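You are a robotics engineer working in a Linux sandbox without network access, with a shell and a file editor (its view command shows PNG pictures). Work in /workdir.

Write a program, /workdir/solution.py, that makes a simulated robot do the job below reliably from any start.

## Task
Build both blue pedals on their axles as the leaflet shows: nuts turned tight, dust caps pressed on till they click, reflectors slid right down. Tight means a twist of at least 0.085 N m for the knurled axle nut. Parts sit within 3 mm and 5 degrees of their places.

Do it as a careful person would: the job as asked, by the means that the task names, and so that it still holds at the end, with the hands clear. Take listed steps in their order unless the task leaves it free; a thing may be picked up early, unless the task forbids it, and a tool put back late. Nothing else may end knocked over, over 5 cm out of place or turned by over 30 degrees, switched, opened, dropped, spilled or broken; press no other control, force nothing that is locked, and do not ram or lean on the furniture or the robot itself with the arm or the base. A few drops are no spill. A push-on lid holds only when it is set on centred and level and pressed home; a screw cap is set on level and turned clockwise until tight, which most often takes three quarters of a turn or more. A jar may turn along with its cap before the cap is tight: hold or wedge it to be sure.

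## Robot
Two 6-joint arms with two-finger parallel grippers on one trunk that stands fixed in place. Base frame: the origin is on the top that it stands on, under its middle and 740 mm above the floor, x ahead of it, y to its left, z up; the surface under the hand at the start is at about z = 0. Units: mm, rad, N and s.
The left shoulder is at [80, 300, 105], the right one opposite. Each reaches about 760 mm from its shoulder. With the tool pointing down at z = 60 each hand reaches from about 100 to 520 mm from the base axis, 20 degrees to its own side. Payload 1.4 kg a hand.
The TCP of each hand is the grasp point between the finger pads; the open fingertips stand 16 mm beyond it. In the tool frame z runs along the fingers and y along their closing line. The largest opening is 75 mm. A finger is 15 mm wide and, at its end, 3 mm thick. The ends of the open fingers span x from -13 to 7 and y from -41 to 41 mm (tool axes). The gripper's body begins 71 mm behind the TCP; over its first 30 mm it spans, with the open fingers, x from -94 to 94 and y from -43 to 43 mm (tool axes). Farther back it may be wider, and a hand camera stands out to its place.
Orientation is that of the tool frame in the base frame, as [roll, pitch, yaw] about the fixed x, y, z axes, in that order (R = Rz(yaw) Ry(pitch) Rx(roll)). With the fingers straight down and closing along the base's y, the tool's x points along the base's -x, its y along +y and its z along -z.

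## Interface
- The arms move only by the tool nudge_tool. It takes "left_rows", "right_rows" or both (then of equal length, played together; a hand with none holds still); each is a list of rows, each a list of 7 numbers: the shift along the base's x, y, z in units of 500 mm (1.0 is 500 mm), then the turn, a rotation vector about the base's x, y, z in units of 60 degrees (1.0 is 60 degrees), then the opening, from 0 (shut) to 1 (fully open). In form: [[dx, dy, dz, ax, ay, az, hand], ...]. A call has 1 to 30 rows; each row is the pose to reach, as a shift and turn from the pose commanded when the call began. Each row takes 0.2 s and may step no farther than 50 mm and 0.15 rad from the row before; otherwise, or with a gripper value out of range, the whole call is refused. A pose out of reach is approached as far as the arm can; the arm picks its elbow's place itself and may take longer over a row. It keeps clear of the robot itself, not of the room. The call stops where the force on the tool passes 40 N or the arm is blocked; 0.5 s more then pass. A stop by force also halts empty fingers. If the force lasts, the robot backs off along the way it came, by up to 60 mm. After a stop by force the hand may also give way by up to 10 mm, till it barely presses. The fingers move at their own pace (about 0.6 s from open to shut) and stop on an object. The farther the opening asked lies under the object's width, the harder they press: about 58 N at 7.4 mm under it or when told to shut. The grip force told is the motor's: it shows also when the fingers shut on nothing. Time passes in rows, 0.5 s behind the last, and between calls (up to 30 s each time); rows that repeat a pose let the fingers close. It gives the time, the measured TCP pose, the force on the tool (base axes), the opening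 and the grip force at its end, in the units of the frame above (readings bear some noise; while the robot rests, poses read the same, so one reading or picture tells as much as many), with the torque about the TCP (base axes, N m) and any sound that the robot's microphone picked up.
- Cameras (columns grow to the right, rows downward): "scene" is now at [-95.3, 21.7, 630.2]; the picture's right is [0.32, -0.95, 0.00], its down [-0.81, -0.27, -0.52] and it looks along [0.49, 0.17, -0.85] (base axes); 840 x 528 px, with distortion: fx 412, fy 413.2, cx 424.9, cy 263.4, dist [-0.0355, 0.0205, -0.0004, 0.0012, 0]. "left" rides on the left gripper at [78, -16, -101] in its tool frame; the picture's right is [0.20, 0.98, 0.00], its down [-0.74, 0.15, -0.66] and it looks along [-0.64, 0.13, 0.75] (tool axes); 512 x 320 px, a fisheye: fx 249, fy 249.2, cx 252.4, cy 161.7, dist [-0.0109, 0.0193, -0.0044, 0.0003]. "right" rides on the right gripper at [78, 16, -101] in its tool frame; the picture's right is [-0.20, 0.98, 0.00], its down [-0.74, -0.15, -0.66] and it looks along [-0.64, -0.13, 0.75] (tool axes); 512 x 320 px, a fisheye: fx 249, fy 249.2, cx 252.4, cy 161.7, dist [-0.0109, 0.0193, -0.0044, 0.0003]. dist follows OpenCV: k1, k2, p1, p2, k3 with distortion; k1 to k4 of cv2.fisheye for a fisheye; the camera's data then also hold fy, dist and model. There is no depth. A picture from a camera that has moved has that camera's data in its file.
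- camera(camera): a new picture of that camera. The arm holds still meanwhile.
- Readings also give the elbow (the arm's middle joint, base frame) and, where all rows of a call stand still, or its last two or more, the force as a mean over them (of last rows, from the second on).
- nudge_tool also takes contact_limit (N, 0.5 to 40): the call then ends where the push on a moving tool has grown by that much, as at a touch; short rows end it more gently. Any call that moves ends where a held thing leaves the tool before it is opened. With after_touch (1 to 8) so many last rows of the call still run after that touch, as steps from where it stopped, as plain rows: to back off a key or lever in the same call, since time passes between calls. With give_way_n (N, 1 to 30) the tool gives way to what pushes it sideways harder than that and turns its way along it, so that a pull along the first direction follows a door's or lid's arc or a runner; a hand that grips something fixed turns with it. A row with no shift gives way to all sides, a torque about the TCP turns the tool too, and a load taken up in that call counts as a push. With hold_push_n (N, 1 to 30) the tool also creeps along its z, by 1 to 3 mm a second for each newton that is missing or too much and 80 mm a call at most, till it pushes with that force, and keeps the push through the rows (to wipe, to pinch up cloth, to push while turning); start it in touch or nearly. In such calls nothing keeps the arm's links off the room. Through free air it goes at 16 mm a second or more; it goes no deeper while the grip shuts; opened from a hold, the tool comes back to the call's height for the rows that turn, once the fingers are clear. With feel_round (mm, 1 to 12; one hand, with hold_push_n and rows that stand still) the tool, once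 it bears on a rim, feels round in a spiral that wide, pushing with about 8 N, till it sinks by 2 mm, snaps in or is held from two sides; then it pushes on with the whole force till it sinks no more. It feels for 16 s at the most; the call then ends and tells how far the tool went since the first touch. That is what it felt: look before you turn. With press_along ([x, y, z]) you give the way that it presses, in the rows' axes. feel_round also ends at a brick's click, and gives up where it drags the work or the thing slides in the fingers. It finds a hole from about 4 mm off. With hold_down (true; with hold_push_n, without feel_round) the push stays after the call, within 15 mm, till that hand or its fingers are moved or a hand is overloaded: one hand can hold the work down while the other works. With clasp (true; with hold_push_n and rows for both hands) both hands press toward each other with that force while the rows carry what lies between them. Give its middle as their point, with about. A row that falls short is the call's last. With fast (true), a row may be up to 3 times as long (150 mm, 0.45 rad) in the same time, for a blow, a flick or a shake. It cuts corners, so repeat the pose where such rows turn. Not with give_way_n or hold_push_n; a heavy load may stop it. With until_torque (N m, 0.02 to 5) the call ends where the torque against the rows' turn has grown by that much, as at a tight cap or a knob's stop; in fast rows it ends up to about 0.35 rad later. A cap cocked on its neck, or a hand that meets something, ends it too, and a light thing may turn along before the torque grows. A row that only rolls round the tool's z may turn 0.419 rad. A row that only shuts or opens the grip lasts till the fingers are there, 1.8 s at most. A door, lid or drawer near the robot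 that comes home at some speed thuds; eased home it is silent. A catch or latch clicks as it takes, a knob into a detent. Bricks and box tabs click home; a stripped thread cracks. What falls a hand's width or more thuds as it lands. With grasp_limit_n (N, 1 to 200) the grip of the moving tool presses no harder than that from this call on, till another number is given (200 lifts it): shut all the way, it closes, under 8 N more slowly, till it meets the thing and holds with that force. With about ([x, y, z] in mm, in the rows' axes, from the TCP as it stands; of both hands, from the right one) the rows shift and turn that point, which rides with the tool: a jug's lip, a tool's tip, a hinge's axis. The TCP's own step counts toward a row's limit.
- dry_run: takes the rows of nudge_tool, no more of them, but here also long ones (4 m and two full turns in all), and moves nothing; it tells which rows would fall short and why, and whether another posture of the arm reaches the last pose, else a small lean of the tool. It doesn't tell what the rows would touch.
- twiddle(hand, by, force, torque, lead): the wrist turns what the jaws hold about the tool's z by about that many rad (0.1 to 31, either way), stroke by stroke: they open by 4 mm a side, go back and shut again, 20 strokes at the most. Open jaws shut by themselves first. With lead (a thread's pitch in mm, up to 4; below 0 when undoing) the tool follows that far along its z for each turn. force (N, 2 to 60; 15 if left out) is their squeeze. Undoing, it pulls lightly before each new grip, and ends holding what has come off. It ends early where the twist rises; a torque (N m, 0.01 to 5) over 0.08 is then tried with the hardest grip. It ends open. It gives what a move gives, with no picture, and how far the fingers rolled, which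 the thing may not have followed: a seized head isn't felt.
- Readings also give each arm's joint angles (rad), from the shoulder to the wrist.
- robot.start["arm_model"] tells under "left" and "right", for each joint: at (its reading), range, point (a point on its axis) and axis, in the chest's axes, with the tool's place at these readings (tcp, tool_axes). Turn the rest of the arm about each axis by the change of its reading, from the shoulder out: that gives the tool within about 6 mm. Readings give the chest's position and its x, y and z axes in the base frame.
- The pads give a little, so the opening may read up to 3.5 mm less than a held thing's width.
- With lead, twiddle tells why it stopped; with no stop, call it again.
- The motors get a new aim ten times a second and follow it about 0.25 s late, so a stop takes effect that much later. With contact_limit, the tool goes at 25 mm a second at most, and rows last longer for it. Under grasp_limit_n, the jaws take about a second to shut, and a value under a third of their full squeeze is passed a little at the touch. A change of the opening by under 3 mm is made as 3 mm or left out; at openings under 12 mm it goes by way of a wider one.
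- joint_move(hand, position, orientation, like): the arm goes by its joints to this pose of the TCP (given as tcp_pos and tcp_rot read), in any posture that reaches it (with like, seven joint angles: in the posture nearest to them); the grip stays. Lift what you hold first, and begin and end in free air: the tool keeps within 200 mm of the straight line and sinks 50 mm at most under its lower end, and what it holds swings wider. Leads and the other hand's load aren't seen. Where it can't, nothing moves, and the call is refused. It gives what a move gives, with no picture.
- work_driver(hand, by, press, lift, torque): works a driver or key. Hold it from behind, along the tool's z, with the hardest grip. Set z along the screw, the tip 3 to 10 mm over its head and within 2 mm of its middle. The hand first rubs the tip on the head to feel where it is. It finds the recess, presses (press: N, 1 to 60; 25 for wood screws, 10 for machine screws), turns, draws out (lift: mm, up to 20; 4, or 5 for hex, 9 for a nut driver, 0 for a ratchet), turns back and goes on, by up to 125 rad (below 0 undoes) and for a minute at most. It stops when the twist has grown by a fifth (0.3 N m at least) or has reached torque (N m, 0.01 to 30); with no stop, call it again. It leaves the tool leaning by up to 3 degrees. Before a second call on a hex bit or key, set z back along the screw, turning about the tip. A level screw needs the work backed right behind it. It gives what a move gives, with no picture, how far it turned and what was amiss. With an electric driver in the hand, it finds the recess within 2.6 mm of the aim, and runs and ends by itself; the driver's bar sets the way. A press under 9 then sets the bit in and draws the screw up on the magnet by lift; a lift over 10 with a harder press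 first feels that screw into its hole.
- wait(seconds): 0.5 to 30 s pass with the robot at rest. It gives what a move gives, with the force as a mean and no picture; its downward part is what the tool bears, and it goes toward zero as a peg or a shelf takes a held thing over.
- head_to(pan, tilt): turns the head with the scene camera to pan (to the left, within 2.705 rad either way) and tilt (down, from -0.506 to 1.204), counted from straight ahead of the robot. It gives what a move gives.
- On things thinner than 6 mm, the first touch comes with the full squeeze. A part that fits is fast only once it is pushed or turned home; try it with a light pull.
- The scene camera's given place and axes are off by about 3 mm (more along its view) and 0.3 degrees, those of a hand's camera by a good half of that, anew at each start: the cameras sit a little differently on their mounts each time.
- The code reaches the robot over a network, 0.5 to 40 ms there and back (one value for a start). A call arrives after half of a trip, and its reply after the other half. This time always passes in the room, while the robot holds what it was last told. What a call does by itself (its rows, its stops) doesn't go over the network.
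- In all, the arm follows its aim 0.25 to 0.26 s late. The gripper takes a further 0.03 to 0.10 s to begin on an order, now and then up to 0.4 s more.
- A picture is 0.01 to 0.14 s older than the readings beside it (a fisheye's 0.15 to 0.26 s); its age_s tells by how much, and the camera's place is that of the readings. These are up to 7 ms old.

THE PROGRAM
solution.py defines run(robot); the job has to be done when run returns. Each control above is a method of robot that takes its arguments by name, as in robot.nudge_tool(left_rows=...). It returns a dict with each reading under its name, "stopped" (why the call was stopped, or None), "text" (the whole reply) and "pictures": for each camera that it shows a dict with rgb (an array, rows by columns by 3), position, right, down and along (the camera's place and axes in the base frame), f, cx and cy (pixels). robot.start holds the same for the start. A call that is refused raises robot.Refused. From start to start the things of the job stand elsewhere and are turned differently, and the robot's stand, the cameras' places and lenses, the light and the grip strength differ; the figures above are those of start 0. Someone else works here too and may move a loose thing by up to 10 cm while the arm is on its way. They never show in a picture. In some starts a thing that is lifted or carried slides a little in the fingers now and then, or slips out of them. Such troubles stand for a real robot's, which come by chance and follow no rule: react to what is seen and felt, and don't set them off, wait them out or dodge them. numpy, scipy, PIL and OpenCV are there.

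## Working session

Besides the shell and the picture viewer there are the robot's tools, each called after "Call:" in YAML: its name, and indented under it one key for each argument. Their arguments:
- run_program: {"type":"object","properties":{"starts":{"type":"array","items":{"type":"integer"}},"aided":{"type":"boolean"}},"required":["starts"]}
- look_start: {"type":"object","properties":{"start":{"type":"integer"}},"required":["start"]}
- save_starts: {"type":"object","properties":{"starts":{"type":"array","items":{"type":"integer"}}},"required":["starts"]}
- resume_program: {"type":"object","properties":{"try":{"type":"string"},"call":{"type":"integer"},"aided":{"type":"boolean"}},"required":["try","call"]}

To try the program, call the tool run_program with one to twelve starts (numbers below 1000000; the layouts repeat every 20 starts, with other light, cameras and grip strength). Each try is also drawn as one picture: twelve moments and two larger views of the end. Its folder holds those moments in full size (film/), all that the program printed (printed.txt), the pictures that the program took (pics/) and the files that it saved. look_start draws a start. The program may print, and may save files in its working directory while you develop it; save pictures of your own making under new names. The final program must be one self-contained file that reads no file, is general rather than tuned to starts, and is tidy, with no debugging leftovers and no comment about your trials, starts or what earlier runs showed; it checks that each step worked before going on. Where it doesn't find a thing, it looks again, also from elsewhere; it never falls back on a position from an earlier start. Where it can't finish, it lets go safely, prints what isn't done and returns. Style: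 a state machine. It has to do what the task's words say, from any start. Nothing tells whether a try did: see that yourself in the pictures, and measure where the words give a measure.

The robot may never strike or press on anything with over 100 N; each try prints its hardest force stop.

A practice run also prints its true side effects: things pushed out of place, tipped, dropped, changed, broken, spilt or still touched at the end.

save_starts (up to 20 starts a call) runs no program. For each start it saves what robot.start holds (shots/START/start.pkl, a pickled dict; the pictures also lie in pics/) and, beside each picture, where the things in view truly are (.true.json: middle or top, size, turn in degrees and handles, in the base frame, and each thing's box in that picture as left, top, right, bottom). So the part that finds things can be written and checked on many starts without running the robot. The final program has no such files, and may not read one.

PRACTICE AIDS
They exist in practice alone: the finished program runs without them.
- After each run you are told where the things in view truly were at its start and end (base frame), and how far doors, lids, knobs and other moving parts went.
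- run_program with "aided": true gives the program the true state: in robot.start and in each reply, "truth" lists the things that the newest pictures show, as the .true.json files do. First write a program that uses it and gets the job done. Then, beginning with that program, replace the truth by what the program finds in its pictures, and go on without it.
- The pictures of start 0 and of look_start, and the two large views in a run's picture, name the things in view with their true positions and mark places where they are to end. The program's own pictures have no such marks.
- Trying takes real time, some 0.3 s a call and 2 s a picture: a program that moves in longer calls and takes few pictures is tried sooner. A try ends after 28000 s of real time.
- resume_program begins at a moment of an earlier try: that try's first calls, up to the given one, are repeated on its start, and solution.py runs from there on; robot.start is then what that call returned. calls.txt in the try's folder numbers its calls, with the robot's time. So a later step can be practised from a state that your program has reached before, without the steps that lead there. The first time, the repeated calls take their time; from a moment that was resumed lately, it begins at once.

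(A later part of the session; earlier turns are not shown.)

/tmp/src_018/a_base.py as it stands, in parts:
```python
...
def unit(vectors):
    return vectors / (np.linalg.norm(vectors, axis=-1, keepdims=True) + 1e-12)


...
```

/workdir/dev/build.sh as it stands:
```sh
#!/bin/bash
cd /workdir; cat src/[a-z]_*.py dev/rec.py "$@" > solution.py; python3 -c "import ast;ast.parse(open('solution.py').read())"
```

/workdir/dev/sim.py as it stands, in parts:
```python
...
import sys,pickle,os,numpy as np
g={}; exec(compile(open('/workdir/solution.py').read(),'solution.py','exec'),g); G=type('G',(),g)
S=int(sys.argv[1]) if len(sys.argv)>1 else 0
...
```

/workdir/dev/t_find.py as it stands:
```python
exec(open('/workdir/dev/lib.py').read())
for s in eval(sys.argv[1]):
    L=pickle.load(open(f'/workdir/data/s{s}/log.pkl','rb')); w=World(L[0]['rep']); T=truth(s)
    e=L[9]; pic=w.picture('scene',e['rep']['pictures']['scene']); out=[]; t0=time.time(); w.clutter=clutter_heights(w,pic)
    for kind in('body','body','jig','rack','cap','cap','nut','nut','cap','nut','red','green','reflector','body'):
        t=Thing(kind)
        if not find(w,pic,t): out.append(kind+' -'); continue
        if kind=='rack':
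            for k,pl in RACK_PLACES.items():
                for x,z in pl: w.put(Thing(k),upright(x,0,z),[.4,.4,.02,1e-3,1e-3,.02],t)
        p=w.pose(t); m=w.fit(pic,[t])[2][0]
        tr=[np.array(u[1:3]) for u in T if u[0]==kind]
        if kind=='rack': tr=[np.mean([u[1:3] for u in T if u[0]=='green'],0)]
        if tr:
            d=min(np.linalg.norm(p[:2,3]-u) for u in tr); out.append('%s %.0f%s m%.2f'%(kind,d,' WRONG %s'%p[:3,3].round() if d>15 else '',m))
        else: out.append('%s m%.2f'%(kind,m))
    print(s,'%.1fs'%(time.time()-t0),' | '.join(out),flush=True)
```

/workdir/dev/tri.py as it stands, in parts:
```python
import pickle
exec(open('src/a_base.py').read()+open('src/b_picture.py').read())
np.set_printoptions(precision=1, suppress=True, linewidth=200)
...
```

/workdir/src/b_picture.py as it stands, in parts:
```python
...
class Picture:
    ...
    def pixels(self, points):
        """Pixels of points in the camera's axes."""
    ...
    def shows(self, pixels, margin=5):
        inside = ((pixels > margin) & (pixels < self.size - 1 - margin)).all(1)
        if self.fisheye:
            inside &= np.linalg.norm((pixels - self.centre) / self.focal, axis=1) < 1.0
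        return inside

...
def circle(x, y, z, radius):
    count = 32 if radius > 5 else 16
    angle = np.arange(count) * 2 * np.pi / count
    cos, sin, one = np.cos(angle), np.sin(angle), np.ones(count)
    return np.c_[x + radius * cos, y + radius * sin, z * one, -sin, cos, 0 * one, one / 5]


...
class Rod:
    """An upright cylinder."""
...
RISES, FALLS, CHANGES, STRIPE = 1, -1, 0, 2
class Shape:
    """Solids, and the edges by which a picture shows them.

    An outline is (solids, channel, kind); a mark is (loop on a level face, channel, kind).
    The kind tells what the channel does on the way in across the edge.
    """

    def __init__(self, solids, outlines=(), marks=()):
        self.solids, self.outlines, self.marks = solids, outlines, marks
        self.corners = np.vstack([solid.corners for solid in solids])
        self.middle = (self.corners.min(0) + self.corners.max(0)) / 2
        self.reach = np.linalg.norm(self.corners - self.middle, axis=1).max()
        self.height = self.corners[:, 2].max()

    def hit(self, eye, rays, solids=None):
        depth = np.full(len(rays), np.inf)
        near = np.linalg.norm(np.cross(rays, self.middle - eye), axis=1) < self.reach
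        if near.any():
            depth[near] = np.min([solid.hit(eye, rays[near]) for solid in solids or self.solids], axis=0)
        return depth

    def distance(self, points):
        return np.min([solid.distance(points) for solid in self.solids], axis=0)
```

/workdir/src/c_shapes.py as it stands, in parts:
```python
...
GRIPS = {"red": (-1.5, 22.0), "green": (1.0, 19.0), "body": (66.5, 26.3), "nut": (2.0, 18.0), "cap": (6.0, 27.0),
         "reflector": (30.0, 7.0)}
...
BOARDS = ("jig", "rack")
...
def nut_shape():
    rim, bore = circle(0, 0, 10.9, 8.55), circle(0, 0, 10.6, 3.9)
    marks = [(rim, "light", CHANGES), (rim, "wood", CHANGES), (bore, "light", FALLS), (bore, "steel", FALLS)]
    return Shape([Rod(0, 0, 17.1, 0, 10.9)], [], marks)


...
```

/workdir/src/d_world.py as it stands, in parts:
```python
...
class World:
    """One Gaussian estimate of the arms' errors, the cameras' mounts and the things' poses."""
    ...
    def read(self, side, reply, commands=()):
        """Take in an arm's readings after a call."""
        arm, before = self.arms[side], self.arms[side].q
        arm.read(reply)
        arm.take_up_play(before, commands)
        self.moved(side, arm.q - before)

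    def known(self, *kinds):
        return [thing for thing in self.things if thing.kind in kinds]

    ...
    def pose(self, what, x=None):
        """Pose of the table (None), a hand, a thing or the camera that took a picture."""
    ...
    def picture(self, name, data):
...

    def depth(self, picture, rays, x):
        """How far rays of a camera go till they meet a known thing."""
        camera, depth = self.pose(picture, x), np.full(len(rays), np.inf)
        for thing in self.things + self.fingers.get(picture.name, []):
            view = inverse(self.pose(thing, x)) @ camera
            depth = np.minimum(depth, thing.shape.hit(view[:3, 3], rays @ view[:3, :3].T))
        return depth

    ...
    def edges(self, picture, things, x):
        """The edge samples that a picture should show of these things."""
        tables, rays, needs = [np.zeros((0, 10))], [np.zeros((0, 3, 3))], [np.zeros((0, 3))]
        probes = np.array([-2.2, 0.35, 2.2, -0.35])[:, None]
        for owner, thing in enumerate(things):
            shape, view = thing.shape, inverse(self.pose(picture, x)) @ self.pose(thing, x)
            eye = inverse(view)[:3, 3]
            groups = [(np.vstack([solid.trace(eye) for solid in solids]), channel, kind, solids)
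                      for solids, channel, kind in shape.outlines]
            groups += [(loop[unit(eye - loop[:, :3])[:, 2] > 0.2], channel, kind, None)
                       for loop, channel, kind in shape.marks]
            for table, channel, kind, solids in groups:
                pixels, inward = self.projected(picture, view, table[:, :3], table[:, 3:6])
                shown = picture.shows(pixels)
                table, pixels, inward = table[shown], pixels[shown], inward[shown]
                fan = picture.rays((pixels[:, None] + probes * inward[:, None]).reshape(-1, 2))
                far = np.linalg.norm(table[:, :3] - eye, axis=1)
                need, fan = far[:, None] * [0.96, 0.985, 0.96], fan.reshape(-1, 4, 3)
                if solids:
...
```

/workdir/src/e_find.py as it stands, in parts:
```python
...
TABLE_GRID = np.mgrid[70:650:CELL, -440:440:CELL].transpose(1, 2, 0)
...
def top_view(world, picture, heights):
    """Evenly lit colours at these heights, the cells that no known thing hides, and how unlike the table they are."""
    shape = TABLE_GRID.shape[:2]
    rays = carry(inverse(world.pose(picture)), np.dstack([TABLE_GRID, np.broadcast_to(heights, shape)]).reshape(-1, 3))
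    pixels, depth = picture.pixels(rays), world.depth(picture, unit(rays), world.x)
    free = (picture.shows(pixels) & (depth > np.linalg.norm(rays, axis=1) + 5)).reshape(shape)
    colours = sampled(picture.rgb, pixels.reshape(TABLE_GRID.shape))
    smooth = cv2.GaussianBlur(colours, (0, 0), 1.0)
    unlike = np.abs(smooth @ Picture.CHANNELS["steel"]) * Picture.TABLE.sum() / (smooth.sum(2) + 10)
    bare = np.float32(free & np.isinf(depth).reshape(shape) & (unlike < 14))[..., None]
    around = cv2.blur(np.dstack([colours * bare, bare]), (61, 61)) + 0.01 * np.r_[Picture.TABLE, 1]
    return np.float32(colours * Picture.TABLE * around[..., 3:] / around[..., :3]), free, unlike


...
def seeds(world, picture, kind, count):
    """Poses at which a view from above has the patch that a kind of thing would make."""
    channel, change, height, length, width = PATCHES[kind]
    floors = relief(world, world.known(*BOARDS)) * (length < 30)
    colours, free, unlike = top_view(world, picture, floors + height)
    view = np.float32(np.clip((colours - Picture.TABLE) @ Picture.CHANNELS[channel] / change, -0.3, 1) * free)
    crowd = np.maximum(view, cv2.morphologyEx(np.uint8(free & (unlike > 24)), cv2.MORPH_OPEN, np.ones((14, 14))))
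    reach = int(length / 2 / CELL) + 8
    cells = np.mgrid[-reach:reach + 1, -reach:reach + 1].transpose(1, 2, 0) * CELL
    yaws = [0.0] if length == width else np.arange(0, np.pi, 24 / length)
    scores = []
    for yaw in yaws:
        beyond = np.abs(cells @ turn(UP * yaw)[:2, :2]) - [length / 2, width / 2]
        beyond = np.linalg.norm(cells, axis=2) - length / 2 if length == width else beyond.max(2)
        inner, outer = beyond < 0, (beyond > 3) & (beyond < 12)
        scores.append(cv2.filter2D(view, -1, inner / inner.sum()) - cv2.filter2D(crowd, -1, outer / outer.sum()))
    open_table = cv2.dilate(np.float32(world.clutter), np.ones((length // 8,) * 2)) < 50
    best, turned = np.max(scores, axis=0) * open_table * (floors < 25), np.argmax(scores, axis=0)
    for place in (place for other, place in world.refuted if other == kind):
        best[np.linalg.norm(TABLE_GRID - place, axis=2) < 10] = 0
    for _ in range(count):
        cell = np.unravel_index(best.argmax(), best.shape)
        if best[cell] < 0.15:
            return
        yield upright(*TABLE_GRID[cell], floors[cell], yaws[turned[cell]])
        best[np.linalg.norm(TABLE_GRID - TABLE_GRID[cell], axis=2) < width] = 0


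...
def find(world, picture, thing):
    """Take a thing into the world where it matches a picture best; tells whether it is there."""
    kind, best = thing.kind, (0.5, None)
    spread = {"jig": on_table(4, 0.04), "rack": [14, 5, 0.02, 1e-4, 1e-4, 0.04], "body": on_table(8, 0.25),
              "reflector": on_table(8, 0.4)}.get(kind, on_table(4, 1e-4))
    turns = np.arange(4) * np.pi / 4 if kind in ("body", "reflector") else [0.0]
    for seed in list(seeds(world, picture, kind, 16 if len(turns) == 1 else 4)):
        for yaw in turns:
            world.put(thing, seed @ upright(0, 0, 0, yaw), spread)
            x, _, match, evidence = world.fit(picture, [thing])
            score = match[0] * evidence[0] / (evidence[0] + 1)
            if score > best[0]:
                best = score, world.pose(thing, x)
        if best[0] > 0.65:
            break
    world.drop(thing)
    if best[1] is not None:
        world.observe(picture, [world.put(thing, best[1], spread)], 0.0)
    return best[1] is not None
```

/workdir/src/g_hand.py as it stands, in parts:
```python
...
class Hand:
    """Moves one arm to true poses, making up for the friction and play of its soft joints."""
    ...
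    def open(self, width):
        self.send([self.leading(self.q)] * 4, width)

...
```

```bash
cd /workdir; cat src/i_job.py
```

```text
# ---------------------------------------------------------------- the job

# In the leaflet's order; kind: heights of its foot where it meets its seat, is let go, and belongs
STEPS = {"red": (AXLE_TOP, 62, COLLAR), "body": (AXLE_TOP, 37, 37), "green": (AXLE_TOP, 114, 112.7),
         "nut": (AXLE_TOP, 125.8, 120), "cap": (131, 116.5, 115), "reflector": (101, 74, 49)}
STOCK = {"body": 2, "jig": 1, "rack": 1, "cap": 2, "nut": 2, "red": 2, "green": 2, "reflector": 4}
OUTLOOKS = ((-25, 290, 210, 15, -25), (-45, 340, 200, 15, 35), (-55, 300, 205, 12, -40))
FURTHER_OUTLOOKS = ((10, 280, 200, 15, 0), (0, 400, 190, 25, 0), (-35, 420, 190, 25, 0))
AIMS = (0.0, 0.0, 1.6, -1.6)
PITCH = 1.0
TIGHT = 0.085
PATIENCE = 40


class Job:
    """The state machine: each state is a method that returns the next one."""

    def __init__(self, robot):
        self.robot, self.world = robot, World(robot.start)
        self.hands = [Hand(robot, self.world, side) for side in SIDES]
        self.hand, self.move = self.hands[0], None
        self.steps, self.seats = list(STEPS), {}
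        self.calibrated = False
        self.tries = self.setbacks = 0

    def run(self):
        state = self.unfold
        while state and self.setbacks < PATIENCE + 8:
            try:
                state = state()
            except (Trouble, self.robot.Refused, np.linalg.LinAlgError) as trouble:
                print("%s: %s" % (state.__name__, trouble))
                self.setbacks += 1
                state = self.recover
        print("Not done: " + ", ".join(self.steps) if self.steps else "Both pedals are built.")

    # ---- helpers

    def loose(self, kind):
        seated = [seat.part for seat in self.seats.get(kind, [])]
        return [thing for thing in self.world.known(kind) if thing not in seated]

    def missing(self):
        """The kinds that the present step lacks."""
        return [kind for kind in list(BOARDS) + self.steps[:1] if len(self.world.known(kind)) < STOCK[kind]]

    def seats_for(self, kind):
        if kind not in self.seats:
            carriers, spacing = self.world.known("jig"), AXLE_SPACING
            if kind == "reflector":
                carriers, spacing = [seat.part for seat in self.seats["body"]], SLOT_SPACING
            self.seats[kind] = [Seat(self.world, kind, carrier, upright(x, 0), STEPS[kind])
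                                for carrier in carriers for x in (-spacing, spacing)]
        return self.seats[kind]

    def work_with(self, hand):
        for other in self.hands:
            if other is not hand:
                self.hand = other
                other.park()
        self.hand = hand

    def head_picture(self, pan):
        self.robot.head_to(pan=pan, tilt=1.0)
        self.robot.wait(seconds=0.5)
        return self.world.picture("scene", self.robot.camera(camera="scene")["pictures"]["scene"])

    def take_stock(self, picture):
        """Find what is not yet known; the rack is taken as full until a hand sees otherwise."""
        world = self.world
        for kind, count in STOCK.items():
            while len(world.known(kind)) < count and find(world, picture, thing := Thing(kind)):
                for part, places in RACK_PLACES.items() if kind == "rack" else ():
                    for x, z in places:
                        world.put(Thing(part), upright(x, 0, z), [0.4, 0.4, 0.02, 1e-3, 1e-3, 0.02], thing)

    def gripping(self, rise):
        """Pose of the tool on or above the thing to be fetched."""
        move = self.move
        return shifted(footing(self.world, move.thing) @ grip_pose(move.thing.kind, move.first, move.lean), UP * rise)

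    def holding(self, height):
        """Pose of the tool that puts the held thing's foot at a height of its seat."""
        tool, seat = inverse(self.hand.own), self.move.seat
        spin = self.move.last + np.pi / 2 - np.arctan2(tool[1, 1], tool[0, 1])
        if seat.kind in OBLONG:
            spin = np.round(spin / np.pi) * np.pi
        aim = AIMS[self.tries % len(AIMS)] * (height > seat.entry - 8)
        return seat.pose(height) @ upright(*carry(upright(0, 0, 0, self.move.last), (aim, 0, 0)), spin) @ tool

    def height(self):
        return self.world.pose(self.move.thing)[2, 3]

    def strike_out(self, thing):
        self.world.refuted.append((thing.kind, self.world.pose(thing)[:2, 3]))
        self.world.drop(thing)
        for seat in self.seats.get(thing.kind, []):
            if seat.part is thing:
                seat.part = None

    def confirm(self, thing, spread):
        """See a thing with the hand's camera, or strike it out."""
        if not self.world.seek(self.hand.look(thing), thing, spread):
            self.strike_out(thing)
            raise Trouble("the " + thing.kind + " is not where it was")

    def assume(self, thing, seat, height):
        """Take a thing to sit in a seat at a height."""
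        pose = seat.pose(height)
        yaw = wrapped(yaw_of(self.world.pose(thing)) - yaw_of(pose), np.pi) * (thing.carrier in SIDES)
        base = inverse(self.world.pose(seat.carrier)) @ pose @ upright(0, 0, 0, yaw)
        self.world.put(thing, base, [0.3, 0.3, 1.0, 0.005, 0.005, 0.03], seat.carrier)

    # ---- getting to know the room

    def unfold(self):
        for self.hand in self.hands:
            self.hand.get_in_step(self.hand.outlook(0, 330, 165, 12))
            self.hand.follow([self.hand.outlook(0, 290, 215, 18), self.hand.outlook(20, 270, 215, 18)])
        return self.survey

    def survey(self):
        """Look over the table from the head; what is not seen in its place is sought elsewhere."""
        world = self.world
        for self.hand in self.hands:
            self.hand.park()
        picture = self.head_picture(0.0)
        world.observe(picture, world.things)
        unseen = [(thing, world.pose(thing)) for thing in world.things
                  if thing.carrier is None and not world.seek(picture, thing, on_table(3, 0.05))]
        for thing, _ in unseen:
            world.drop(thing)
        world.clutter = clutter_heights(world, picture)
        for thing, pose in unseen:
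            if not find(world, picture, thing):
                world.put(thing, pose, on_table(1, 0.01))
        self.take_stock(picture)
        world.clutter = clutter_heights(world, picture)
        return self.search if self.missing() else self.choose

    def search(self):
        """Look again for what is missing: into its seats, and from other places."""
        for kind in set(self.missing()) & set(self.seats):
            for seat in self.seats[kind] + rack_seats(self.world, kind):
                if self.missing() and seat.vacant() and (view := best_view(self.hands, seat)):
                    self.look_into(seat, *view)
        for pan in (0.5, -0.5):
            if self.missing():
                self.take_stock(self.head_picture(pan))
        for hand, outlook in product(self.hands, OUTLOOKS + FURTHER_OUTLOOKS):
            if self.missing():
                self.work_with(hand)
                hand.travel(hand.outlook(*outlook))
                self.take_stock(hand.look())
            if self.missing() and outlook is OUTLOOKS[-1]:
                self.take_stock(self.head_picture(0.5 if hand.side == "left" else -0.5))
        if self.missing():
            self.world.refuted.clear()
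            self.setbacks += 4
            raise Trouble("can't find the " + self.missing()[0])
        return self.choose

    def look_into(self, seat, hand, view):
        self.work_with(hand)
        hand.travel(hand.joints(view, self.world.joints_for(hand.side, view)), 50)
        picture, thing = hand.look(), Thing(seat.kind)
        for height in np.arange(seat.home, seat.entry + 5, 6):
            self.assume(thing, seat, height)
            if self.world.seek(picture, thing, [0.7, 0.7, 2.5, 0.03, 0.03, 0.05]):
                return
        self.world.drop(thing)

    def calibrate(self):
        """Learn each arm's errors from views of the known things."""
        for hand, outlook in product(self.hands, OUTLOOKS):
            self.work_with(hand)
            hand.travel(hand.outlook(*outlook))
            hand.look()
        self.calibrated = True
        return self.choose

    # ---- one part

    def choose(self):
        """Decide what the leaflet asks for next."""
        if not self.steps or self.setbacks >= PATIENCE:
            return self.finish
        if not self.calibrated:
            return self.calibrate
        kind = self.steps[0]
        seats = self.seats_for(kind)
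        for seat in seats:
            if seat.part is None and (kind != "cap" or seat.fastened):
                seat.part = next((thing for thing in self.loose(kind) if seat.holds(thing)), None)
            if seat.part and not seat.fastened:
                self.move = Transfer(0, seat.part, seat, *best_turning(self.hands, seat))
                return self.tighten
        empty = [seat for seat in seats if seat.part is None]
        if not empty:
            self.steps.pop(0)
            return self.choose
        if not self.loose(kind):
            return self.survey
        self.move = next_transfer(self.hands, self.loose(kind), empty)
        if np.isinf(self.move.cost):
            self.setbacks += 1
            self.move = stopover(self.hands, self.move.thing, self.move.seat)
        return self.approach

    def approach(self):
        """Bring the open fingers just above the thing."""
        hand, thing = self.move.hand, self.move.thing
        tips, width = GRIPS[thing.kind]
        self.work_with(hand)
        hand.travel(hand.joints(self.gripping(thing.shape.height - tips + 25),
                                self.world.joints_for(hand.side, self.gripping(0))), width + FINGER_ROOM)
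        self.confirm(thing, on_table(3, 0.1))
        hand.settle(self.gripping(thing.shape.height - tips + 5), 0.7)
        self.confirm(thing, on_table(2, 0.05))
        return self.grasp

    def grasp(self):
        hand, thing = self.hand, self.move.thing
        for push in (0, 1):
            hand.glide(self.gripping(-push))
            short = hand.pose[2, 3] - self.gripping(0)[2, 3]
            if short < 1.0:
                break
        if short > 2.5:
            hand.bumps.append(self.gripping(0))
            raise Trouble("the fingers met something")
        hand.shut(200)
        hand.take(thing)
        if not hand.grips:
            raise Trouble("the fingers have not got the " + thing.kind)
        hand.rise(20)
        hand.watch()
        self.tries = 0
        return self.bring

    def bring(self):
        hand, seat = self.hand, self.move.seat
        hand.travel(hand.joints(self.holding(seat.entry + 15), self.world.joints_for(hand.side, self.holding(seat.entry))))
        if seat.carrier in self.world.known("body"):
            self.world.loosen(seat.carrier, [0.1, 0.1, 0, 0, 0, 0.02])
        hand.watch()
        return self.align

    def align(self):
        """Hold the thing just over its seat, till the camera sees it in line."""
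        hand, entry = self.hand, self.move.seat.entry
        for _ in range(4):
            foot = hand.own[:3, 3]
            hand.settle(self.holding(entry + 4), 0.4, foot)
            hand.watch()
            miss = self.world.pose(hand.held)[:3, 3] - (self.holding(entry + 4) @ hand.own)[:3, 3]
            if np.linalg.norm(miss[:2]) < 0.55:
                break
        return self.insert

    def insert(self):
        """Slide the thing down in stages, pushing a little harder where it catches."""
        seat, self.hand.sounds = self.move.seat, []
        first = max(seat.entry - 7, seat.low)
        for height in np.linspace(first, seat.low, int(np.ceil((first - seat.low) / 22)) + 1):
            for push in (0, 6) if height == first else (0, 8, 20, 40):
                self.hand.glide(self.holding(height - push), 3)
                if self.height() < height + 3:
                    break
            else:
                raise Trouble("the " + seat.kind + " catches at a height of %.0f mm" % self.height())
        return self.press_home if seat.kind in ("body", "nut", "cap") and seat.carrier else self.release

    def press_home(self):
        """Press the thing onto its stop; a cap, till it clicks."""
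        hand, seat = self.hand, self.move.seat
        for force in range(6, 43, 4) if seat.kind == "cap" else (4, 8):
            clicked = hand.heard_click
            hand.press(self.holding(self.height()), force)
            if clicked or np.linalg.norm(seat.place_of(hand.held)[:2]) > 3 + force / 8:
                break
        hand.relax()
        if seat.kind == "cap":
            seat.fastened = hand.heard_click
            if not seat.fastened:
                raise Trouble("the cap has not clicked")
        else:
            hand.watch()
            if self.height() > seat.low + 1.3:
                raise Trouble("the " + seat.kind + " is not down")
        return self.release

    def release(self):
        hand, thing, seat = self.hand, self.move.thing, self.move.seat
        tips, width = GRIPS[thing.kind]
        rest = self.height() if self.height() > seat.low + 4 else seat.low if thing.kind == "nut" else seat.home
        rise = max(seat.entry + 13, rest + thing.shape.height + 20) - self.height() - tips
        self.assume(thing, seat, rest)
        hand.held = None
        hand.open(width + FINGER_ROOM)
        hand.rise(rise)
        self.tries = 0
        return self.check

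    def check(self):
        """See where the thing has come to rest."""
        thing, seat = self.move.thing, self.move.seat
        self.confirm(thing, [0.7, 0.7, 2.5 + (seat.low - seat.home) / 4, 0.03, 0.03, 0.05])
        if thing.kind == "reflector" and self.height() > seat.home + 1.5 and self.tries < 3:
            self.tries += 1
            return self.tamp
        return self.choose

    def tamp(self):
        """Slide a reflector right down with the shut fingertips."""
        hand, (_, thing, seat, _, lean, _, heading) = self.hand, self.move
        tips, width = GRIPS[thing.kind]

        def tool(height):
            return seat.pose(height + thing.shape.height - tips) @ grip_pose(thing.kind, heading, lean)

        hand.open(0)
        hand.settle(tool(self.height() + 5), 0.7)
        for push in (5, 14, 26, 42)[:self.tries + 1]:
            hand.glide(tool(seat.home - push), 3)
        self.assume(thing, seat, seat.home)
        hand.rise(22)
        hand.open(width + FINGER_ROOM)
        return self.check

    # ---- the nut

    def tighten(self):
        """Run the nut down stroke by stroke, till it has twice withstood more than the asked twist."""
        _, nut, seat, hand, lean, first, last = self.move
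        world, width = self.world, GRIPS["nut"][1] + 10
        headings = np.linspace(first, last, int((first - last) / 0.09) + 2)
        turns = (first - last) / (2 * np.pi)

        def tool(heading, rise=0.0):
            return seat.pose(self.height() + rise) @ grip_pose("nut", heading, lean)

        def stroke(force=None):
            if force:
                hand.shut(force)
            twist = hand.through([tool(heading) for heading in headings[1:]])[hand.side + "_ft_torque"][2]
            hand.open(width)
            hand.through([tool(heading) for heading in headings[-2::-1]])
            return twist

        self.work_with(hand)
        hand.travel(hand.joints(tool(first, 22), world.joints_for(hand.side, tool(first))), width)
        self.confirm(nut, [0.3, 0.3, 2, 0, 0, 0])
        hand.settle(tool(first, 13), 0.7)
        hand.glide(tool(first))
        idle, start, firm, at_home = np.mean([stroke() for _ in range(3)]), self.height(), 0, 0
        for count in range(int(((start - seat.home) / PITCH + 3) / turns)):
            if count % 3 == 0:
                world.loosen(nut, [0, 0, 0.5, 0, 0, 0])
                self.confirm(nut, [0.3, 0.3, 2, 0, 0, 0])
                if count * turns > 2 and self.height() > max(start - PITCH, seat.home + 1.5):
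                    raise Trouble("the nut does not run down")
            near = self.height() < seat.home + 1.2
            at_home += self.height() < seat.home + 0.3
            firm = firm + 1 if stroke(min(40 + 2 * at_home, 60) if near else 25) - idle > TIGHT + 0.02 else 0
            if firm >= 2 and near:
                seat.fastened = True
                hand.rise(20)
                return self.choose
            if self.height() > seat.home + turns * PITCH and not firm:
                nut.base = shifted(nut.base, -UP * turns * PITCH)
        raise Trouble("the nut does not get tight")

    # ---- when something goes wrong, and the end

    def recover(self):
        """Get the hand free; then try the seat again, or look where things are now."""
        hand = self.hand
        if hand.held and not hand.grips:
            self.strike_out(hand.held)
            hand.held = None
        if not hand.held:
            hand.open(min(hand.arm.width + FINGER_ROOM, 75) if hand.arm.grip > 5 else hand.arm.opening)
        elif np.linalg.norm(self.move.seat.place_of(hand.held)[:2]) < 3 and not hand.comes_loose():
            return self.release
        hand.rise(10)
        if not hand.in_step:
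            hand.get_in_step(hand.leading(hand.lifted(hand.q, 10)))
        if not hand.held:
            return self.survey if self.setbacks < PATIENCE else self.finish
        self.tries += 1
        return self.bring if self.tries < len(AIMS) and self.setbacks < PATIENCE else self.set_down

    def set_down(self):
        """Take the held thing to a free spot, where it can be gripped anew."""
        move, room = self.move, Room(self.world)
        for spot in spots(self.world, move.thing, yaw_of(move.seat.pose(0))):
            costs = stances(self.hand, room, spot.kind, spot.pose(spot.entry), (15, max(spot.low - spot.entry, -60) + 4), move.lean)
            costs[(np.abs(wrapped(HEADINGS - move.last, np.pi)) > 1e-6) & (spot.kind in OBLONG)] = np.inf
            if np.isfinite(costs.min()):
                self.move, self.tries = move._replace(seat=spot, last=HEADINGS[costs.argmin()]), 0
                break
        return self.bring

    def finish(self):
        """Take both hands clear."""
        for self.hand in self.hands:
            self.hand.park()
        return None


def run(robot):
    Job(robot).run()
```

```bash
cd /workdir; grep -n "def nut_shape" -A8 /tmp/src_018/c_shapes.py; grep -n "def top_view" -A14 /tmp/src_018/e_find.py; cat dev/t_held.py dev/t2.py dev/snap.py; ls snaps runs | head -80
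```

```text
55:def nut_shape():
56-    marks = [(circle(0, 0, 10.2, 8.45), "steel", RISES), (circle(0, 0, 9.9, 3.7), "light", FALLS)]
57-    return Shape([Rod(0, 0, 17.0, 0, 10.2)], [], marks)
58-
59-
60-def cap_shape():
61-    solids = [Rod(0, 0, 26.3, 0, 19.3)]
62-    return Shape(solids, [(solids, "wood", FALLS)])
63-
14:def top_view(world, picture, height):
15-    """Evenly lit colours on a level grid, the cells that no known thing hides, and how unlike the table they are."""
16-    rays = carry(inverse(world.pose(picture)), np.insert(TABLE_GRID.reshape(-1, 2), 2, height, axis=1))
17-    pixels = picture.pixels(rays)
18-    free = (picture.shows(pixels) & np.isinf(world.depth(picture, unit(rays), world.x))).reshape(TABLE_GRID.shape[:2])
19-    colours = sampled(picture.rgb, pixels.reshape(TABLE_GRID.shape))
20-    smooth = cv2.GaussianBlur(colours, (0, 0), 1.0)
21-    unlike = np.abs(smooth @ Picture.CHANNELS["steel"]) * Picture.TABLE.sum() / (smooth.sum(2) + 10)
22-    bare = np.float32(free & (unlike < 14))[..., None]
23-    around = cv2.blur(np.dstack([colours * bare, bare]), (61, 61)) + 0.01 * np.r_[Picture.TABLE, 1]
24-    return np.float32(colours * Picture.TABLE * around[..., 3:] / around[..., :3]), free, unlike
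25-
26-
27-def clutter_heights(world, picture):
28-    """A careful guess of how high unknown things stand: leaflets rise steeply, the rest lies low."""
exec(open('/workdir/dev/lib.py').read())
kind=sys.argv[1]; over=len(sys.argv)>2 and sys.argv[2]=='o'
ims=[];lab=[];seen={}
for s in snaps(sys.argv[3] if len(sys.argv)>3 else '*'):
    if s['kind']!=kind or s['grip'] is None: continue
    key=(s['run'],s['grip'][0]); seen[key]=seen.get(key,0)+1
    if seen[key]>4: continue
    w,pic,t=restore(s); w.put(t,s['grip'][1],[0.01]*3+[1e-4]*3,t.carrier)
    c=pic.pixels(carry(inverse(w.pose(pic))@w.pose(t),[[0,0,t.shape.height/2]]))[0]; R=(30,26) if kind not in OBLONG else (25,75)
    im=overlay(w,pic,[t] if over else [],4,(c[0]-R[0],c[1]-R[1],c[0]-R[0]+2*R[0],c[1]-R[1]+2*R[1]))[::-1,::-1]
    ims.append(cv2.resize(np.ascontiguousarray(im),(8*R[0],8*R[1]))); lab.append(s['run'][:3]+'/'+s['run'][9:]+' %d'%s['call'])
sheet(ims[:48],'/workdir/v/a.png',8,1,labels=lab)
exec(open('/workdir/dev/t_rep.py').read())
D=[d for d in load('reflector',True,3) if d[0]['run'].startswith('019')]; F=load('reflector',False)
def make(t,c,cy,H=64,L=15.8,W=7,mk='wood'):
    solids=[Hull([(i*(W/2-k*c),j*(L/2-k*cy),z) for z,k in((0,1),(t,0),(H-t,0),(H,1)) for i in(-1,1) for j in(-1,1)])]
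    return Shape(solids,[(solids,'orange',RISES)],[(rectangle(0,0,H,W-2*c,L-2*cy),mk,CHANGES)])
V={'old':SHAPES['reflector']}
for t,c in ((2,1),(3,1),(3,1.5),(4,1.5),(2,2),(1.5,1.5),(1,1)): V['%g %g'%(t,c)]=make(t,c,c)
for k,sh in V.items():
    R=test(D,sh,(1.5,.15,1.5,.002,.04,.01)); print(k,R.mean(0),R.std(0)); R=test(D,sh,(.05,.15,.05,.002,.001,.01)); print('   fixed',R.mean(0)[:2],R[:,0].min()); free(k,F,sh)
"""snap.py RUN...: replays runs with their own program; saves the world just before each seek, and the grip by geometry"""
import sys,pickle,os,numpy as np
class End(BaseException): pass
def dump(run):
    g={}; exec(compile(open(f'/workdir/runs/{run}/solution.py').read(),'solution.py','exec'),g); g['print']=lambda *a,**k:None
    os.environ['N']=run.split('start')[1]
    out=[]; grip={}; state=['']
    class Replay:
        Refused=ValueError
        def __init__(s): s.log=pickle.load(open(f'/workdir/runs/{run}/log.pkl','rb')); s.start=s.log[0][2]; s.i=0
        def seen(s,*a): pass
        def __getattr__(s,n):
            def f(**k):
                s.i+=1
                if s.i>=len(s.log) or s.log[s.i][0]!=n: raise End()
                return s.log[s.i][2]
            return f
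    r=Replay(); W=g['World']; seek=W.seek; take=g['Hand'].take; note=g['note']
    def mynote(*a):
        if a[0]=='==': state[0]=a[1]
    g['note']=mynote
    def mytake(h,t,*a):
        take(h,t,*a); grip[t]=(r.i,h.own.copy())
    def myseek(w,pic,t,*a,**k):
        ix=lambda o: ('T',w.things.index(o)) if isinstance(o,g['Thing']) and o in w.things else None if isinstance(o,g['Thing']) else o
        if t in w.things: out.append(dict(call=r.i,state=state[0],x=w.x.copy(),cov=w.covariance.copy(),blocks={ix(k):v for k,v in w.blocks.items()},things=[(u.kind,u.base if ix(u.carrier) or u.carrier is None else w.pose(u.carrier)@u.base,ix(u.carrier)) for u in w.things],
            arms={s:(a.q.copy(),a.play.copy(),a.width) for s,a in w.arms.items()},colours=dict(w.table_colours),name=pic.name,data=r.log[r.i][2]['pictures'][pic.name],truth=r.log[r.i][2].get('truth',[]),
            t=w.things.index(t),grip=grip.get(t) if isinstance(t.carrier,str) else None,clutter=np.float16(w.clutter) if pic.name=='scene' else 0))
        return seek(w,pic,t,*a,**k)
    W.seek=myseek; g['Hand'].take=mytake
    try: g['run'](r)
    except End: pass
    os.makedirs('/workdir/snaps',exist_ok=True); pickle.dump((r.start,out),open(f'/workdir/snaps/{run}.pkl','wb')); print(run,len(out),'of',r.i,len(r.log))
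for run in sys.argv[1:]: dump(run)
runs:
002_start2
003_start0
004_start0
005_start0
006_start0
006_start7
007_start0
008_start0
008_start1
008_start2
008_start3
008_start4
008_start5
008_start6
008_start7
008_start8
008_start9
009_start10
009_start11
009_start12
009_start13
009_start14
009_start15
009_start16
009_start17
009_start18
009_start19
010_start18
011_start0
012_start0
013_start0
014_start0
015_start0
016_start0
017_start0
017_start1
018_start0
018_start1
018_start2
018_start3
019_start0
019_start20
019_start40
019_start60
019_start61
019_start62
019_start80

snaps:
017_start0.pkl
017_start1.pkl
018_start0.pkl
018_start1.pkl
018_start2.pkl
018_start3.pkl
019_start60.pkl
019_start61.pkl
019_start62.pkl
019_start80.pkl
```

View /workdir/start0/pics/000_scene.png

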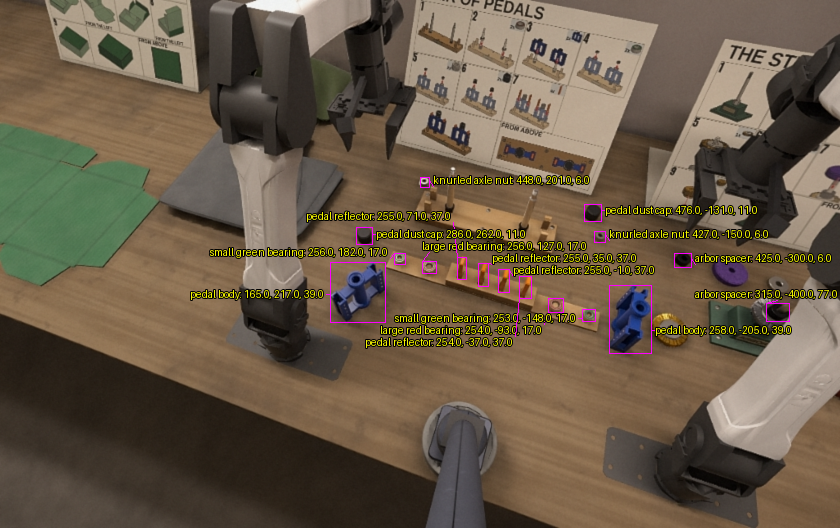

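```bash
cd /workdir; export OMP_NUM_THREADS=1 OPENBLAS_NUM_THREADS=1
python3 - <<'E'
import re
def sub(f,a,b,n=1):
    s=open(f).read(); assert s.count(a)>=1,(f,a); open(f,'w').write(s.replace(a,b) if n==0 else s.replace(a,b,n))
sub('src/b_picture.py','''    The kind tells what the channel does on the way in across the edge.
    """

    def __init__(self, solids, outlines=(), marks=()):
        self.solids, self.outlines, self.marks = solids, outlines, marks
''','''    The kind tells what the channel does on the way in across the edge.
    From afar, a small thing may show other marks.
    """

    def __init__(self, solids, outlines=(), marks=(), far_marks=None):
        self.solids, self.outlines, self.marks, self.far_marks = solids, outlines, marks, far_marks or marks
''')
sub('src/c_shapes.py','''    return Shape([Rod(0, 0, 17.1, 0, 10.9)], [], marks)''','''    far_marks = [(circle(0, 0, 10.2, 8.45), "steel", RISES), (circle(0, 0, 9.9, 3.7), "light", FALLS)]
    return Shape([Rod(0, 0, 17.1, 0, 10.9)], [], marks, far_marks)''')
sub('src/d_world.py','''            groups += [(loop[unit(eye - loop[:, :3])[:, 2] > 0.2], channel, kind, None)
                       for loop, channel, kind in shape.marks]''','''            marks = shape.far_marks if np.linalg.norm(eye) > 0.8 * picture.focal[0] else shape.marks
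            groups += [(loop[unit(eye - loop[:, :3])[:, 2] > 0.2], channel, kind, None) for loop, channel, kind in marks]''')
sub('src/d_world.py','''    def depth(self, picture, rays, x):
        """How far rays of a camera go till they meet a known thing."""
        camera, depth = self.pose(picture, x), np.full(len(rays), np.inf)
        for thing in self.things + self.fingers.get(picture.name, []):
            view''','''    def depth(self, picture, rays, x, things=None):
        """How far rays of a camera go till they meet a known thing."""
        camera, depth = self.pose(picture, x), np.full(len(rays), np.inf)
        for thing in (self.things if things is None else things) + self.fingers.get(picture.name, []):
            view''')
sub('src/e_find.py','''    pixels, depth = picture.pixels(rays), world.depth(picture, unit(rays), world.x)
    free = (picture.shows(pixels) & (depth > np.linalg.norm(rays, axis=1) + 5)).reshape(shape)
''','''    pixels = picture.pixels(rays)
    to_parts, depth = (world.depth(picture, unit(rays), world.x, world.known(*kinds)) for kinds in (GRIPS, BOARDS))
    free = (picture.shows(pixels) & np.isinf(to_parts) & (depth > np.linalg.norm(rays, axis=1) + 5)).reshape(shape)
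''')
E
timeout 280 python3 dev/t_find.py "range(0,10)" > /tmp/f1.txt & timeout 280 python3 dev/t_find.py "range(10,20)" > /tmp/f2.txt; wait; cat /tmp/f1.txt /tmp/f2.txt
```

```text
0 10.4s body 3 m0.77 | body 4 m0.83 | jig m0.68 | rack 3 m0.88 | cap 2 m0.94 | cap 3 m0.86 | nut 3 m0.91 | nut 2 m0.94 | cap 334 WRONG [ 364. -445.   -0.] m0.57 | nut - | red - | green - | reflector - | body -
1 9.6s body 4 m0.82 | body 2 m0.81 | jig m0.72 | rack 4 m0.87 | cap 4 m0.96 | cap 4 m0.90 | nut 3 m0.91 | nut 3 m0.96 | cap 376 WRONG [ 362. -452.    0.] m0.60 | nut - | red - | green - | reflector - | body -
2 11.3s body 3 m0.69 | body 1 m0.74 | jig m0.69 | rack 1 m0.85 | cap 1 m0.90 | cap 1 m0.94 | nut 2 m0.90 | nut 2 m0.93 | cap - | nut - | red - | green - | reflector - | body -
3 10.1s body 4 m0.76 | body 4 m0.77 | jig m0.78 | rack 3 m0.89 | cap 4 m0.97 | cap 3 m0.84 | nut 3 m0.96 | nut 4 m0.88 | cap 290 WRONG [ 359. -452.    0.] m0.71 | nut - | red - | green - | reflector - | body -
4 10.6s body 6 m0.81 | body 2 m0.79 | jig m0.73 | rack 4 m0.89 | cap 3 m0.88 | cap 4 m0.96 | nut 4 m0.93 | nut 4 m0.95 | cap - | nut - | red - | green - | reflector - | body -
5 10.4s body 2 m0.78 | body 2 m0.63 | jig m0.70 | rack 1 m0.88 | cap 2 m0.97 | cap 2 m0.88 | nut 2 m0.83 | nut 2 m0.86 | cap 323 WRONG [ 366. -393.   -0.] m0.62 | nut - | red - | green - | reflector - | body -
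6 11.2s body 1 m0.82 | body 2 m0.84 | jig m0.75 | rack 1 m0.91 | cap 1 m0.97 | cap 1 m0.85 | nut 1 m0.95 | nut 1 m0.97 | cap - | nut - | red - | green - | reflector - | body -
7 10.2s body 1 m0.78 | body 3 m0.79 | jig m0.65 | rack 2 m0.89 | cap 1 m0.97 | cap 2 m0.93 | nut 2 m0.89 | nut 3 m0.91 | cap 200 WRONG [ 365. -447.    0.] m0.67 | nut - | red - | green - | reflector - | body -
8 11.1s body 6 m0.85 | body 5 m0.74 | jig m0.75 | rack 5 m0.88 | cap 5 m0.97 | cap 5 m0.86 | nut 6 m0.95 | nut 5 m0.95 | cap - | nut - | red - | green - | reflector - | body -
9 10.9s body 5 m0.73 | body 4 m0.70 | jig m0.69 | rack 3 m0.86 | cap 1 m0.92 | cap 3 m0.97 | nut 2 m0.86 | nut 3 m0.94 | cap 238 WRONG [ 313. -394.   -0.] m0.68 | nut - | red - | green - | reflector - | body -
10 9.2s body 5 m0.77 | body 7 m0.74 | jig m0.73 | rack 4 m0.90 | cap 6 m0.96 | cap 4 m0.88 | nut 6 m0.94 | nut 7 m0.89 | cap 285 WRONG [ 370. -445.    0.] m0.70 | nut - | red - | green - | reflector - | body -
11 10.7s body 3 m0.79 | body 1 m0.83 | jig m0.73 | rack 2 m0.90 | cap 2 m0.94 | cap 2 m0.86 | nut 2 m0.97 | nut 2 m0.98 | cap - | nut - | red - | green - | reflector 3 m0.70 | body -
12 10.1s body 1 m0.70 | body 1 m0.64 | jig m0.75 | rack 1 m0.89 | cap 1 m0.95 | cap 1 m0.86 | nut 2 m0.95 | nut 2 m0.92 | cap 286 WRONG [ 364. -448.    0.] m0.65 | nut - | red - | green - | reflector - | body -
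13 9.9s body 4 m0.77 | body 5 m0.67 | jig m0.74 | rack 2 m0.87 | cap 3 m0.98 | cap 3 m0.83 | nut 3 m0.96 | nut 3 m0.98 | cap - | nut - | red - | green - | reflector - | body -
14 11.9s body 8 m0.71 | body 7 m0.77 | jig m0.72 | rack 7 m0.91 | cap 7 m0.84 | cap 7 m0.98 | nut 7 m0.94 | nut 8 m0.94 | cap - | nut - | red - | green - | reflector - | body -
15 13.0s body 6 m0.78 | body 8 m0.65 | jig m0.67 | rack 5 m0.87 | cap 6 m0.94 | cap 4 m0.86 | nut 4 m0.86 | nut 6 m0.84 | cap - | nut - | red - | green - | reflector - | body -
16 10.8s body 2 m0.76 | body 3 m0.80 | jig m0.71 | rack 3 m0.87 | cap 5 m0.97 | cap 1 m0.86 | nut 3 m0.95 | nut 5 m0.91 | cap 313 WRONG [ 371. -450.    0.] m0.68 | nut - | red - | green - | reflector - | body -
17 11.5s body 11 m0.68 | body 7 m0.78 | jig m0.69 | rack 7 m0.90 | cap 8 m0.94 | cap 8 m0.88 | nut 8 m0.88 | nut 7 m0.93 | cap - | nut - | red 9 m0.61 | green - | reflector - | body -
18 12.7s body 0 m0.81 | body 0 m0.67 | jig m0.73 | rack 1 m0.89 | cap 3 m0.96 | cap 2 m0.88 | nut 2 m0.90 | nut 2 m0.93 | cap 243 WRONG [ 366. -451.    0.] m0.66 | nut 223 WRONG [543. 159.  -0.] m0.00 | red - | green - | reflector - | body -
19 11.1s body 2 m0.76 | body 4 m0.71 | jig m0.76 | rack 2 m0.89 | cap 3 m0.97 | cap 2 m0.86 | nut 2 m0.95 | nut 2 m0.96 | cap 244 WRONG [ 363. -450.    0.] m0.65 | nut - | red - | green - | reflector - | body -
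```

```bash
cd /workdir; export OMP_NUM_THREADS=1 OPENBLAS_NUM_THREADS=1
cat > dev/ed.py <<'E'
def sub(f,a,b,n=1):
    f='/workdir/'+f; s=open(f).read(); assert s.count(a)>=1,(f,a); assert n==0 or s.count(a)==n,(f,s.count(a),a); open(f,'w').write(s.replace(a,b))
E
python3 - <<'E'
exec(open('/workdir/dev/ed.py').read())
sub('src/e_find.py','''    best, turned = np.max(scores, axis=0) * open_table * (floors < 25), np.argmax(scores, axis=0)
''','''    open_table &= (floors < 25) & (np.abs(TABLE_GRID[..., 1]) < 385)
    best, turned = np.max(scores, axis=0) * open_table, np.argmax(scores, axis=0)
''')
sub('src/e_find.py','''            score = match[0] * evidence[0] / (evidence[0] + 1)
            if score > best[0]:
                best = score, world.pose(thing, x)
''','''            score, pose = match[0] * evidence[0] / (evidence[0] + 1), world.pose(thing, x)
            if score > best[0] and all(np.linalg.norm(pose[:2, 3] - place) > 15 for place in taken):
                best = score, pose
''')
sub('src/e_find.py','''    for seed in list(seeds(''','''    taken = [world.pose(other)[:2, 3] for other in world.known(*GRIPS) if kind in GRIPS]
    for seed in list(seeds(''')
E
cat > dev/dry.py <<'E'
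World.seek = lambda *a, **k: True
World.observe = lambda w, p, T, least=.45, f=World.observe: f(w, p, T, least) if p.name == 'scene' else {}
Hand.grips = property(lambda s: s.held is not None)
def _p(h, goal, force): h.sounds.append('snap')
Hand.press = _p
_th = Hand.through
def th(h, poses):
    r = dict(_th(h, poses)); r[h.side + '_ft_torque'] = [0, 0, 0.3 if h.arm.opening == 0 else 0]; r[h.side + '_ft_torque'][2] *= any(t.kind == 'nut' and 100 < h.world.pose(t)[2, 3] < 121 and np.linalg.norm(h.world.pose(t)[:2, 3] - h.pose[:2, 3]) < 30 for t in h.world.things); return r
Hand.through = th
E
dev/build.sh dev/dry.py; time timeout 500 python3 dev/sim.py 0 > /tmp/d0.txt 2>&1; grep -v "glide\|open\|take" /tmp/d0.txt | grep -v "== \(grasp\|bring\|align\|insert\|release\|check\|press_home\)" | tail -50
```

```text
#0 == unfold 
#4 == survey 
#7 == calibrate 
#22 == approach red left cost 1.2 lean 12 -120 -120 from [257.6 129.3  13. ]
#43 == approach red right cost 1.4 lean 18 -45 -45 from [255.3 -90.7  13. ]
#174 == approach body right cost 1.6 lean 30 -60 -60 from [167.4 219.9   0. ]
#240 == approach body left cost 1.8 lean 30 90 -90 from [ 259.1 -202.7   -0. ]
#325 == approach green left cost 1.5 lean 12 -120 -135 from [258.2 184.3  13. ]
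#361 == approach green right cost 1.7 lean 18 -45 -30 from [ 254.7 -145.7   13. ]
#380 == approach nut left cost 2.5 lean 12 -15 -120 from [449.8 203.4   0. ]
#401 == tighten nut left cost 0.0 lean 12 -57 -177 from [386.6 131.9 125.8]
#489 == approach nut right cost 2.7 lean 18 30 -45 from [ 428.6 -148.3   -0. ]
#510 == tighten nut right cost 0.0 lean 24 12 -108 from [386.3  -8.1 125.8]
#632 == approach cap left cost 1.5 lean 12 0 -120 from [287.3 264.8  -0. ]
#654 == approach cap right cost 1.7 lean 18 30 -45 from [ 477.  -128.6   -0. ]
#695 == approach reflector left cost 1.9 lean 12 -90 -90 from [256.7  37.3   5. ]
#728 == approach reflector left cost 1.8 lean 12 -90 -90 from [257.   73.3   5. ]
#760 == approach reflector right cost 3.2 lean 18 -90 -90 from [255.9 -34.7   5. ]
#787 == approach reflector left cost 3.3 lean 18 -90 -90 from [256.3   1.3   5. ]
#806 == finish 
Both pedals are built.
dry run ok, dry_run calls 320
real	0m43.509s
user	0m41.492s
sys	0m0.362s
```

```bash
cd /workdir; export OMP_NUM_THREADS=1 OPENBLAS_NUM_THREADS=1
sed -i "s#open('/workdir/solution.py').read()#''.join(open(f).read() for f in sorted(__import__('glob').glob('/workdir/src/[a-z]_*.py'))+['/workdir/dev/rec.py','/workdir/dev/dry.py'])#" dev/sim.py
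cat > dev/dryall.sh <<'E'
#!/bin/bash
cd /workdir; export OMP_NUM_THREADS=1 OPENBLAS_NUM_THREADS=1
seq 0 19 | xargs -P2 -I{} sh -c 'timeout 250 python3 dev/sim.py {} > /tmp/d{}.txt 2>&1'
for i in $(seq 0 19); do echo "$i: $(grep -c XX /tmp/d$i.txt) XX; $(grep '== approach' /tmp/d$i.txt | awk '{printf "%s%s%s ", substr($4,1,3), substr($5,1,1), $7}') $(tail -2 /tmp/d$i.txt | tr '\n' ' ')"; done
E
chmod +x dev/dryall.sh; timeout 570 dev/dryall.sh
```

```text
0: 0 XX; redl1.2 redr1.4 bodr1.6 bodl1.8 grel1.5 grer1.7 nutl2.5 nutr2.7 capl1.5 capr1.7 refl1.9 refl1.8 refr3.2 refl3.3  Both pedals are built. dry run ok, dry_run calls 320 
1: 0 XX; redl1.3 redr1.4 bodl1.5 bodr1.6 grel1.5 grer1.7 nutl2.5 nutr2.6 capr1.4 capl1.5 refl1.7 refl1.9 refl3.0 refr3.2  Both pedals are built. dry run ok, dry_run calls 214 
2: 0 XX; redr1.1 redl1.4 bodr1.4 bodl1.5 grel1.5 grer1.7 nutl2.5 nutr2.5 capr1.4 capr1.6 refl2.3 refr2.9 refr3.0 refr3.2  Both pedals are built. dry run ok, dry_run calls 464 
3: 0 XX; redl1.2 redr1.4 bodl1.9 bodr2.1 grel1.6 grer1.6 nutr2.7 nutl2.8 capr1.4 capl1.5 refl2.8 refl2.8 refl3.4 refr3.7  Both pedals are built. dry run ok, dry_run calls 542 
4: 0 XX; redl1.2 redr1.4 bodl1.4 bodr1.5 grel1.5 grer1.6 nutr2.7 nutl2.7 capl1.5 capr1.6 refl1.7 refl2.9 refl3.0 refr3.4  Both pedals are built. dry run ok, dry_run calls 228 
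5: 0 XX; redl1.2 redr1.5 bodl1.9 bodl2.0 grel1.6 grel1.6 nutl2.5 nutl2.7 capl1.5 capr1.9 refl1.9 refl1.7 refl3.0 refl3.1  Both pedals are built. dry run ok, dry_run calls 388 
6: 0 XX; redl1.2 redr1.4 bodr1.6 bodl1.7 grel1.5 grel1.7 nutl2.5 nutr2.7 capl1.3 capr1.6 refl2.1 refl2.0 refr3.1 refl3.5  Both pedals are built. dry run ok, dry_run calls 338 
7: 0 XX; redl1.2 redr1.4 bodl1.6 bodl1.7 grel1.5 grer1.7 nutl2.5 nutr2.7 capl1.5 capr1.7 refl1.7 refl2.0 refl3.1 refr3.3  Both pedals are built. dry run ok, dry_run calls 350 
8: 0 XX; redl1.2 redr1.4 bodl1.4 bodl1.6 grel1.5 grel1.7 nutl2.5 nutr2.8 capl1.5 capr1.7 refl1.9 refl2.8 refl3.3 refr3.4  Both pedals are built. dry run ok, dry_run calls 372 
9: 0 XX; redl1.1 redr1.4 bodl1.4 bodr2.0 grel1.7 grel1.8 nutl2.5 nutr3.0 capl1.2 capl1.4 refl2.4 refl3.2 refl3.1 refl3.3  Both pedals are built. dry run ok, dry_run calls 556 
10: 0 XX; redr1.4 redl1.4 bodl1.9 bodr2.4 grer1.6 grel1.6 nutr2.7 nutl3.0 capl1.2 capr1.6 refl2.6 refl2.9 refl3.0 refr3.4  Both pedals are built. dry run ok, dry_run calls 310 
11: 8 XX; redr1.1 redl1.3 bodr1.5 bodl1.5 grer1.4 grel1.8 nutr2.5 nutl2.7 capl1.3 capr1.4 refr2.3 refl2.8 refr2.5 refl2.8 refl2.6 refr3.4  Both pedals are built. dry run ok, dry_run calls 726 
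12: 38 XX; redl1.2 redr1.4 bodl2.1 bodr2.2 bodr1.7 grel1.5 grer1.6 nutl2.5 nutr2.7 capl1.6 capr1.6 refl1.9 refl1.9 refl3.1 refr3.3  Both pedals are built. dry run ok, dry_run calls 650 
13: 0 XX; redl1.2 redr1.4 bodl1.8 bodl2.0 grer1.6 grel1.7 nutl2.5 nutr2.7 capl1.5 capr1.7 refl1.9 refl1.9 refl3.1 refr3.6  Both pedals are built. dry run ok, dry_run calls 502 
14: 0 XX; redl1.2 redr1.2 bodl1.4 bodr1.5 grer1.5 grel1.6 nutl2.5 nutr2.5 capl1.5 capr1.5 refr3.6 refr3.6 refl3.6 refl3.6  Both pedals are built. dry run ok, dry_run calls 648 
15: 0 XX; redl1.2 redr1.4 bodl1.5 bodr1.6 grel1.5 grer1.6 nutl2.5 nutr2.8 capl1.2 capl1.8 refl1.9 refl2.1 refr3.1 refr3.3  Both pedals are built. dry run ok, dry_run calls 158 
16: 0 XX; redl1.2 redr1.4 bodr1.6 bodl1.9 grel1.5 grer1.6 nutl2.5 nutr2.8 capl1.5 capr1.6 refl1.8 refl2.8 refl3.2 refr3.2  Both pedals are built. dry run ok, dry_run calls 360 
17: 0 XX; redl1.3 redr1.3 bodr1.5 bodl1.5 grel1.5 grer1.5 nutl2.5 nutl2.9 capl1.3 capr1.6 refl2.0 refr2.0 refl3.1 refr3.3  Both pedals are built. dry run ok, dry_run calls 370 
18: 0 XX; redl1.2 redr1.4 bodr1.7 bodl1.7 grel1.5 grer1.6 nutl2.5 nutr2.7 capl1.5 capr1.6 refl2.9 refl2.9 refl3.0 refr3.3  Both pedals are built. dry run ok, dry_run calls 242 
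19: 0 XX; redl1.3 redr1.4 bodl1.5 bodr1.8 grer1.6 grel1.6 nutl2.7 nutr2.7 capl1.5 capr1.6 refl1.8 refl2.7 refl3.2 refr3.3  Both pedals are built. dry run ok, dry_run calls 442 
```

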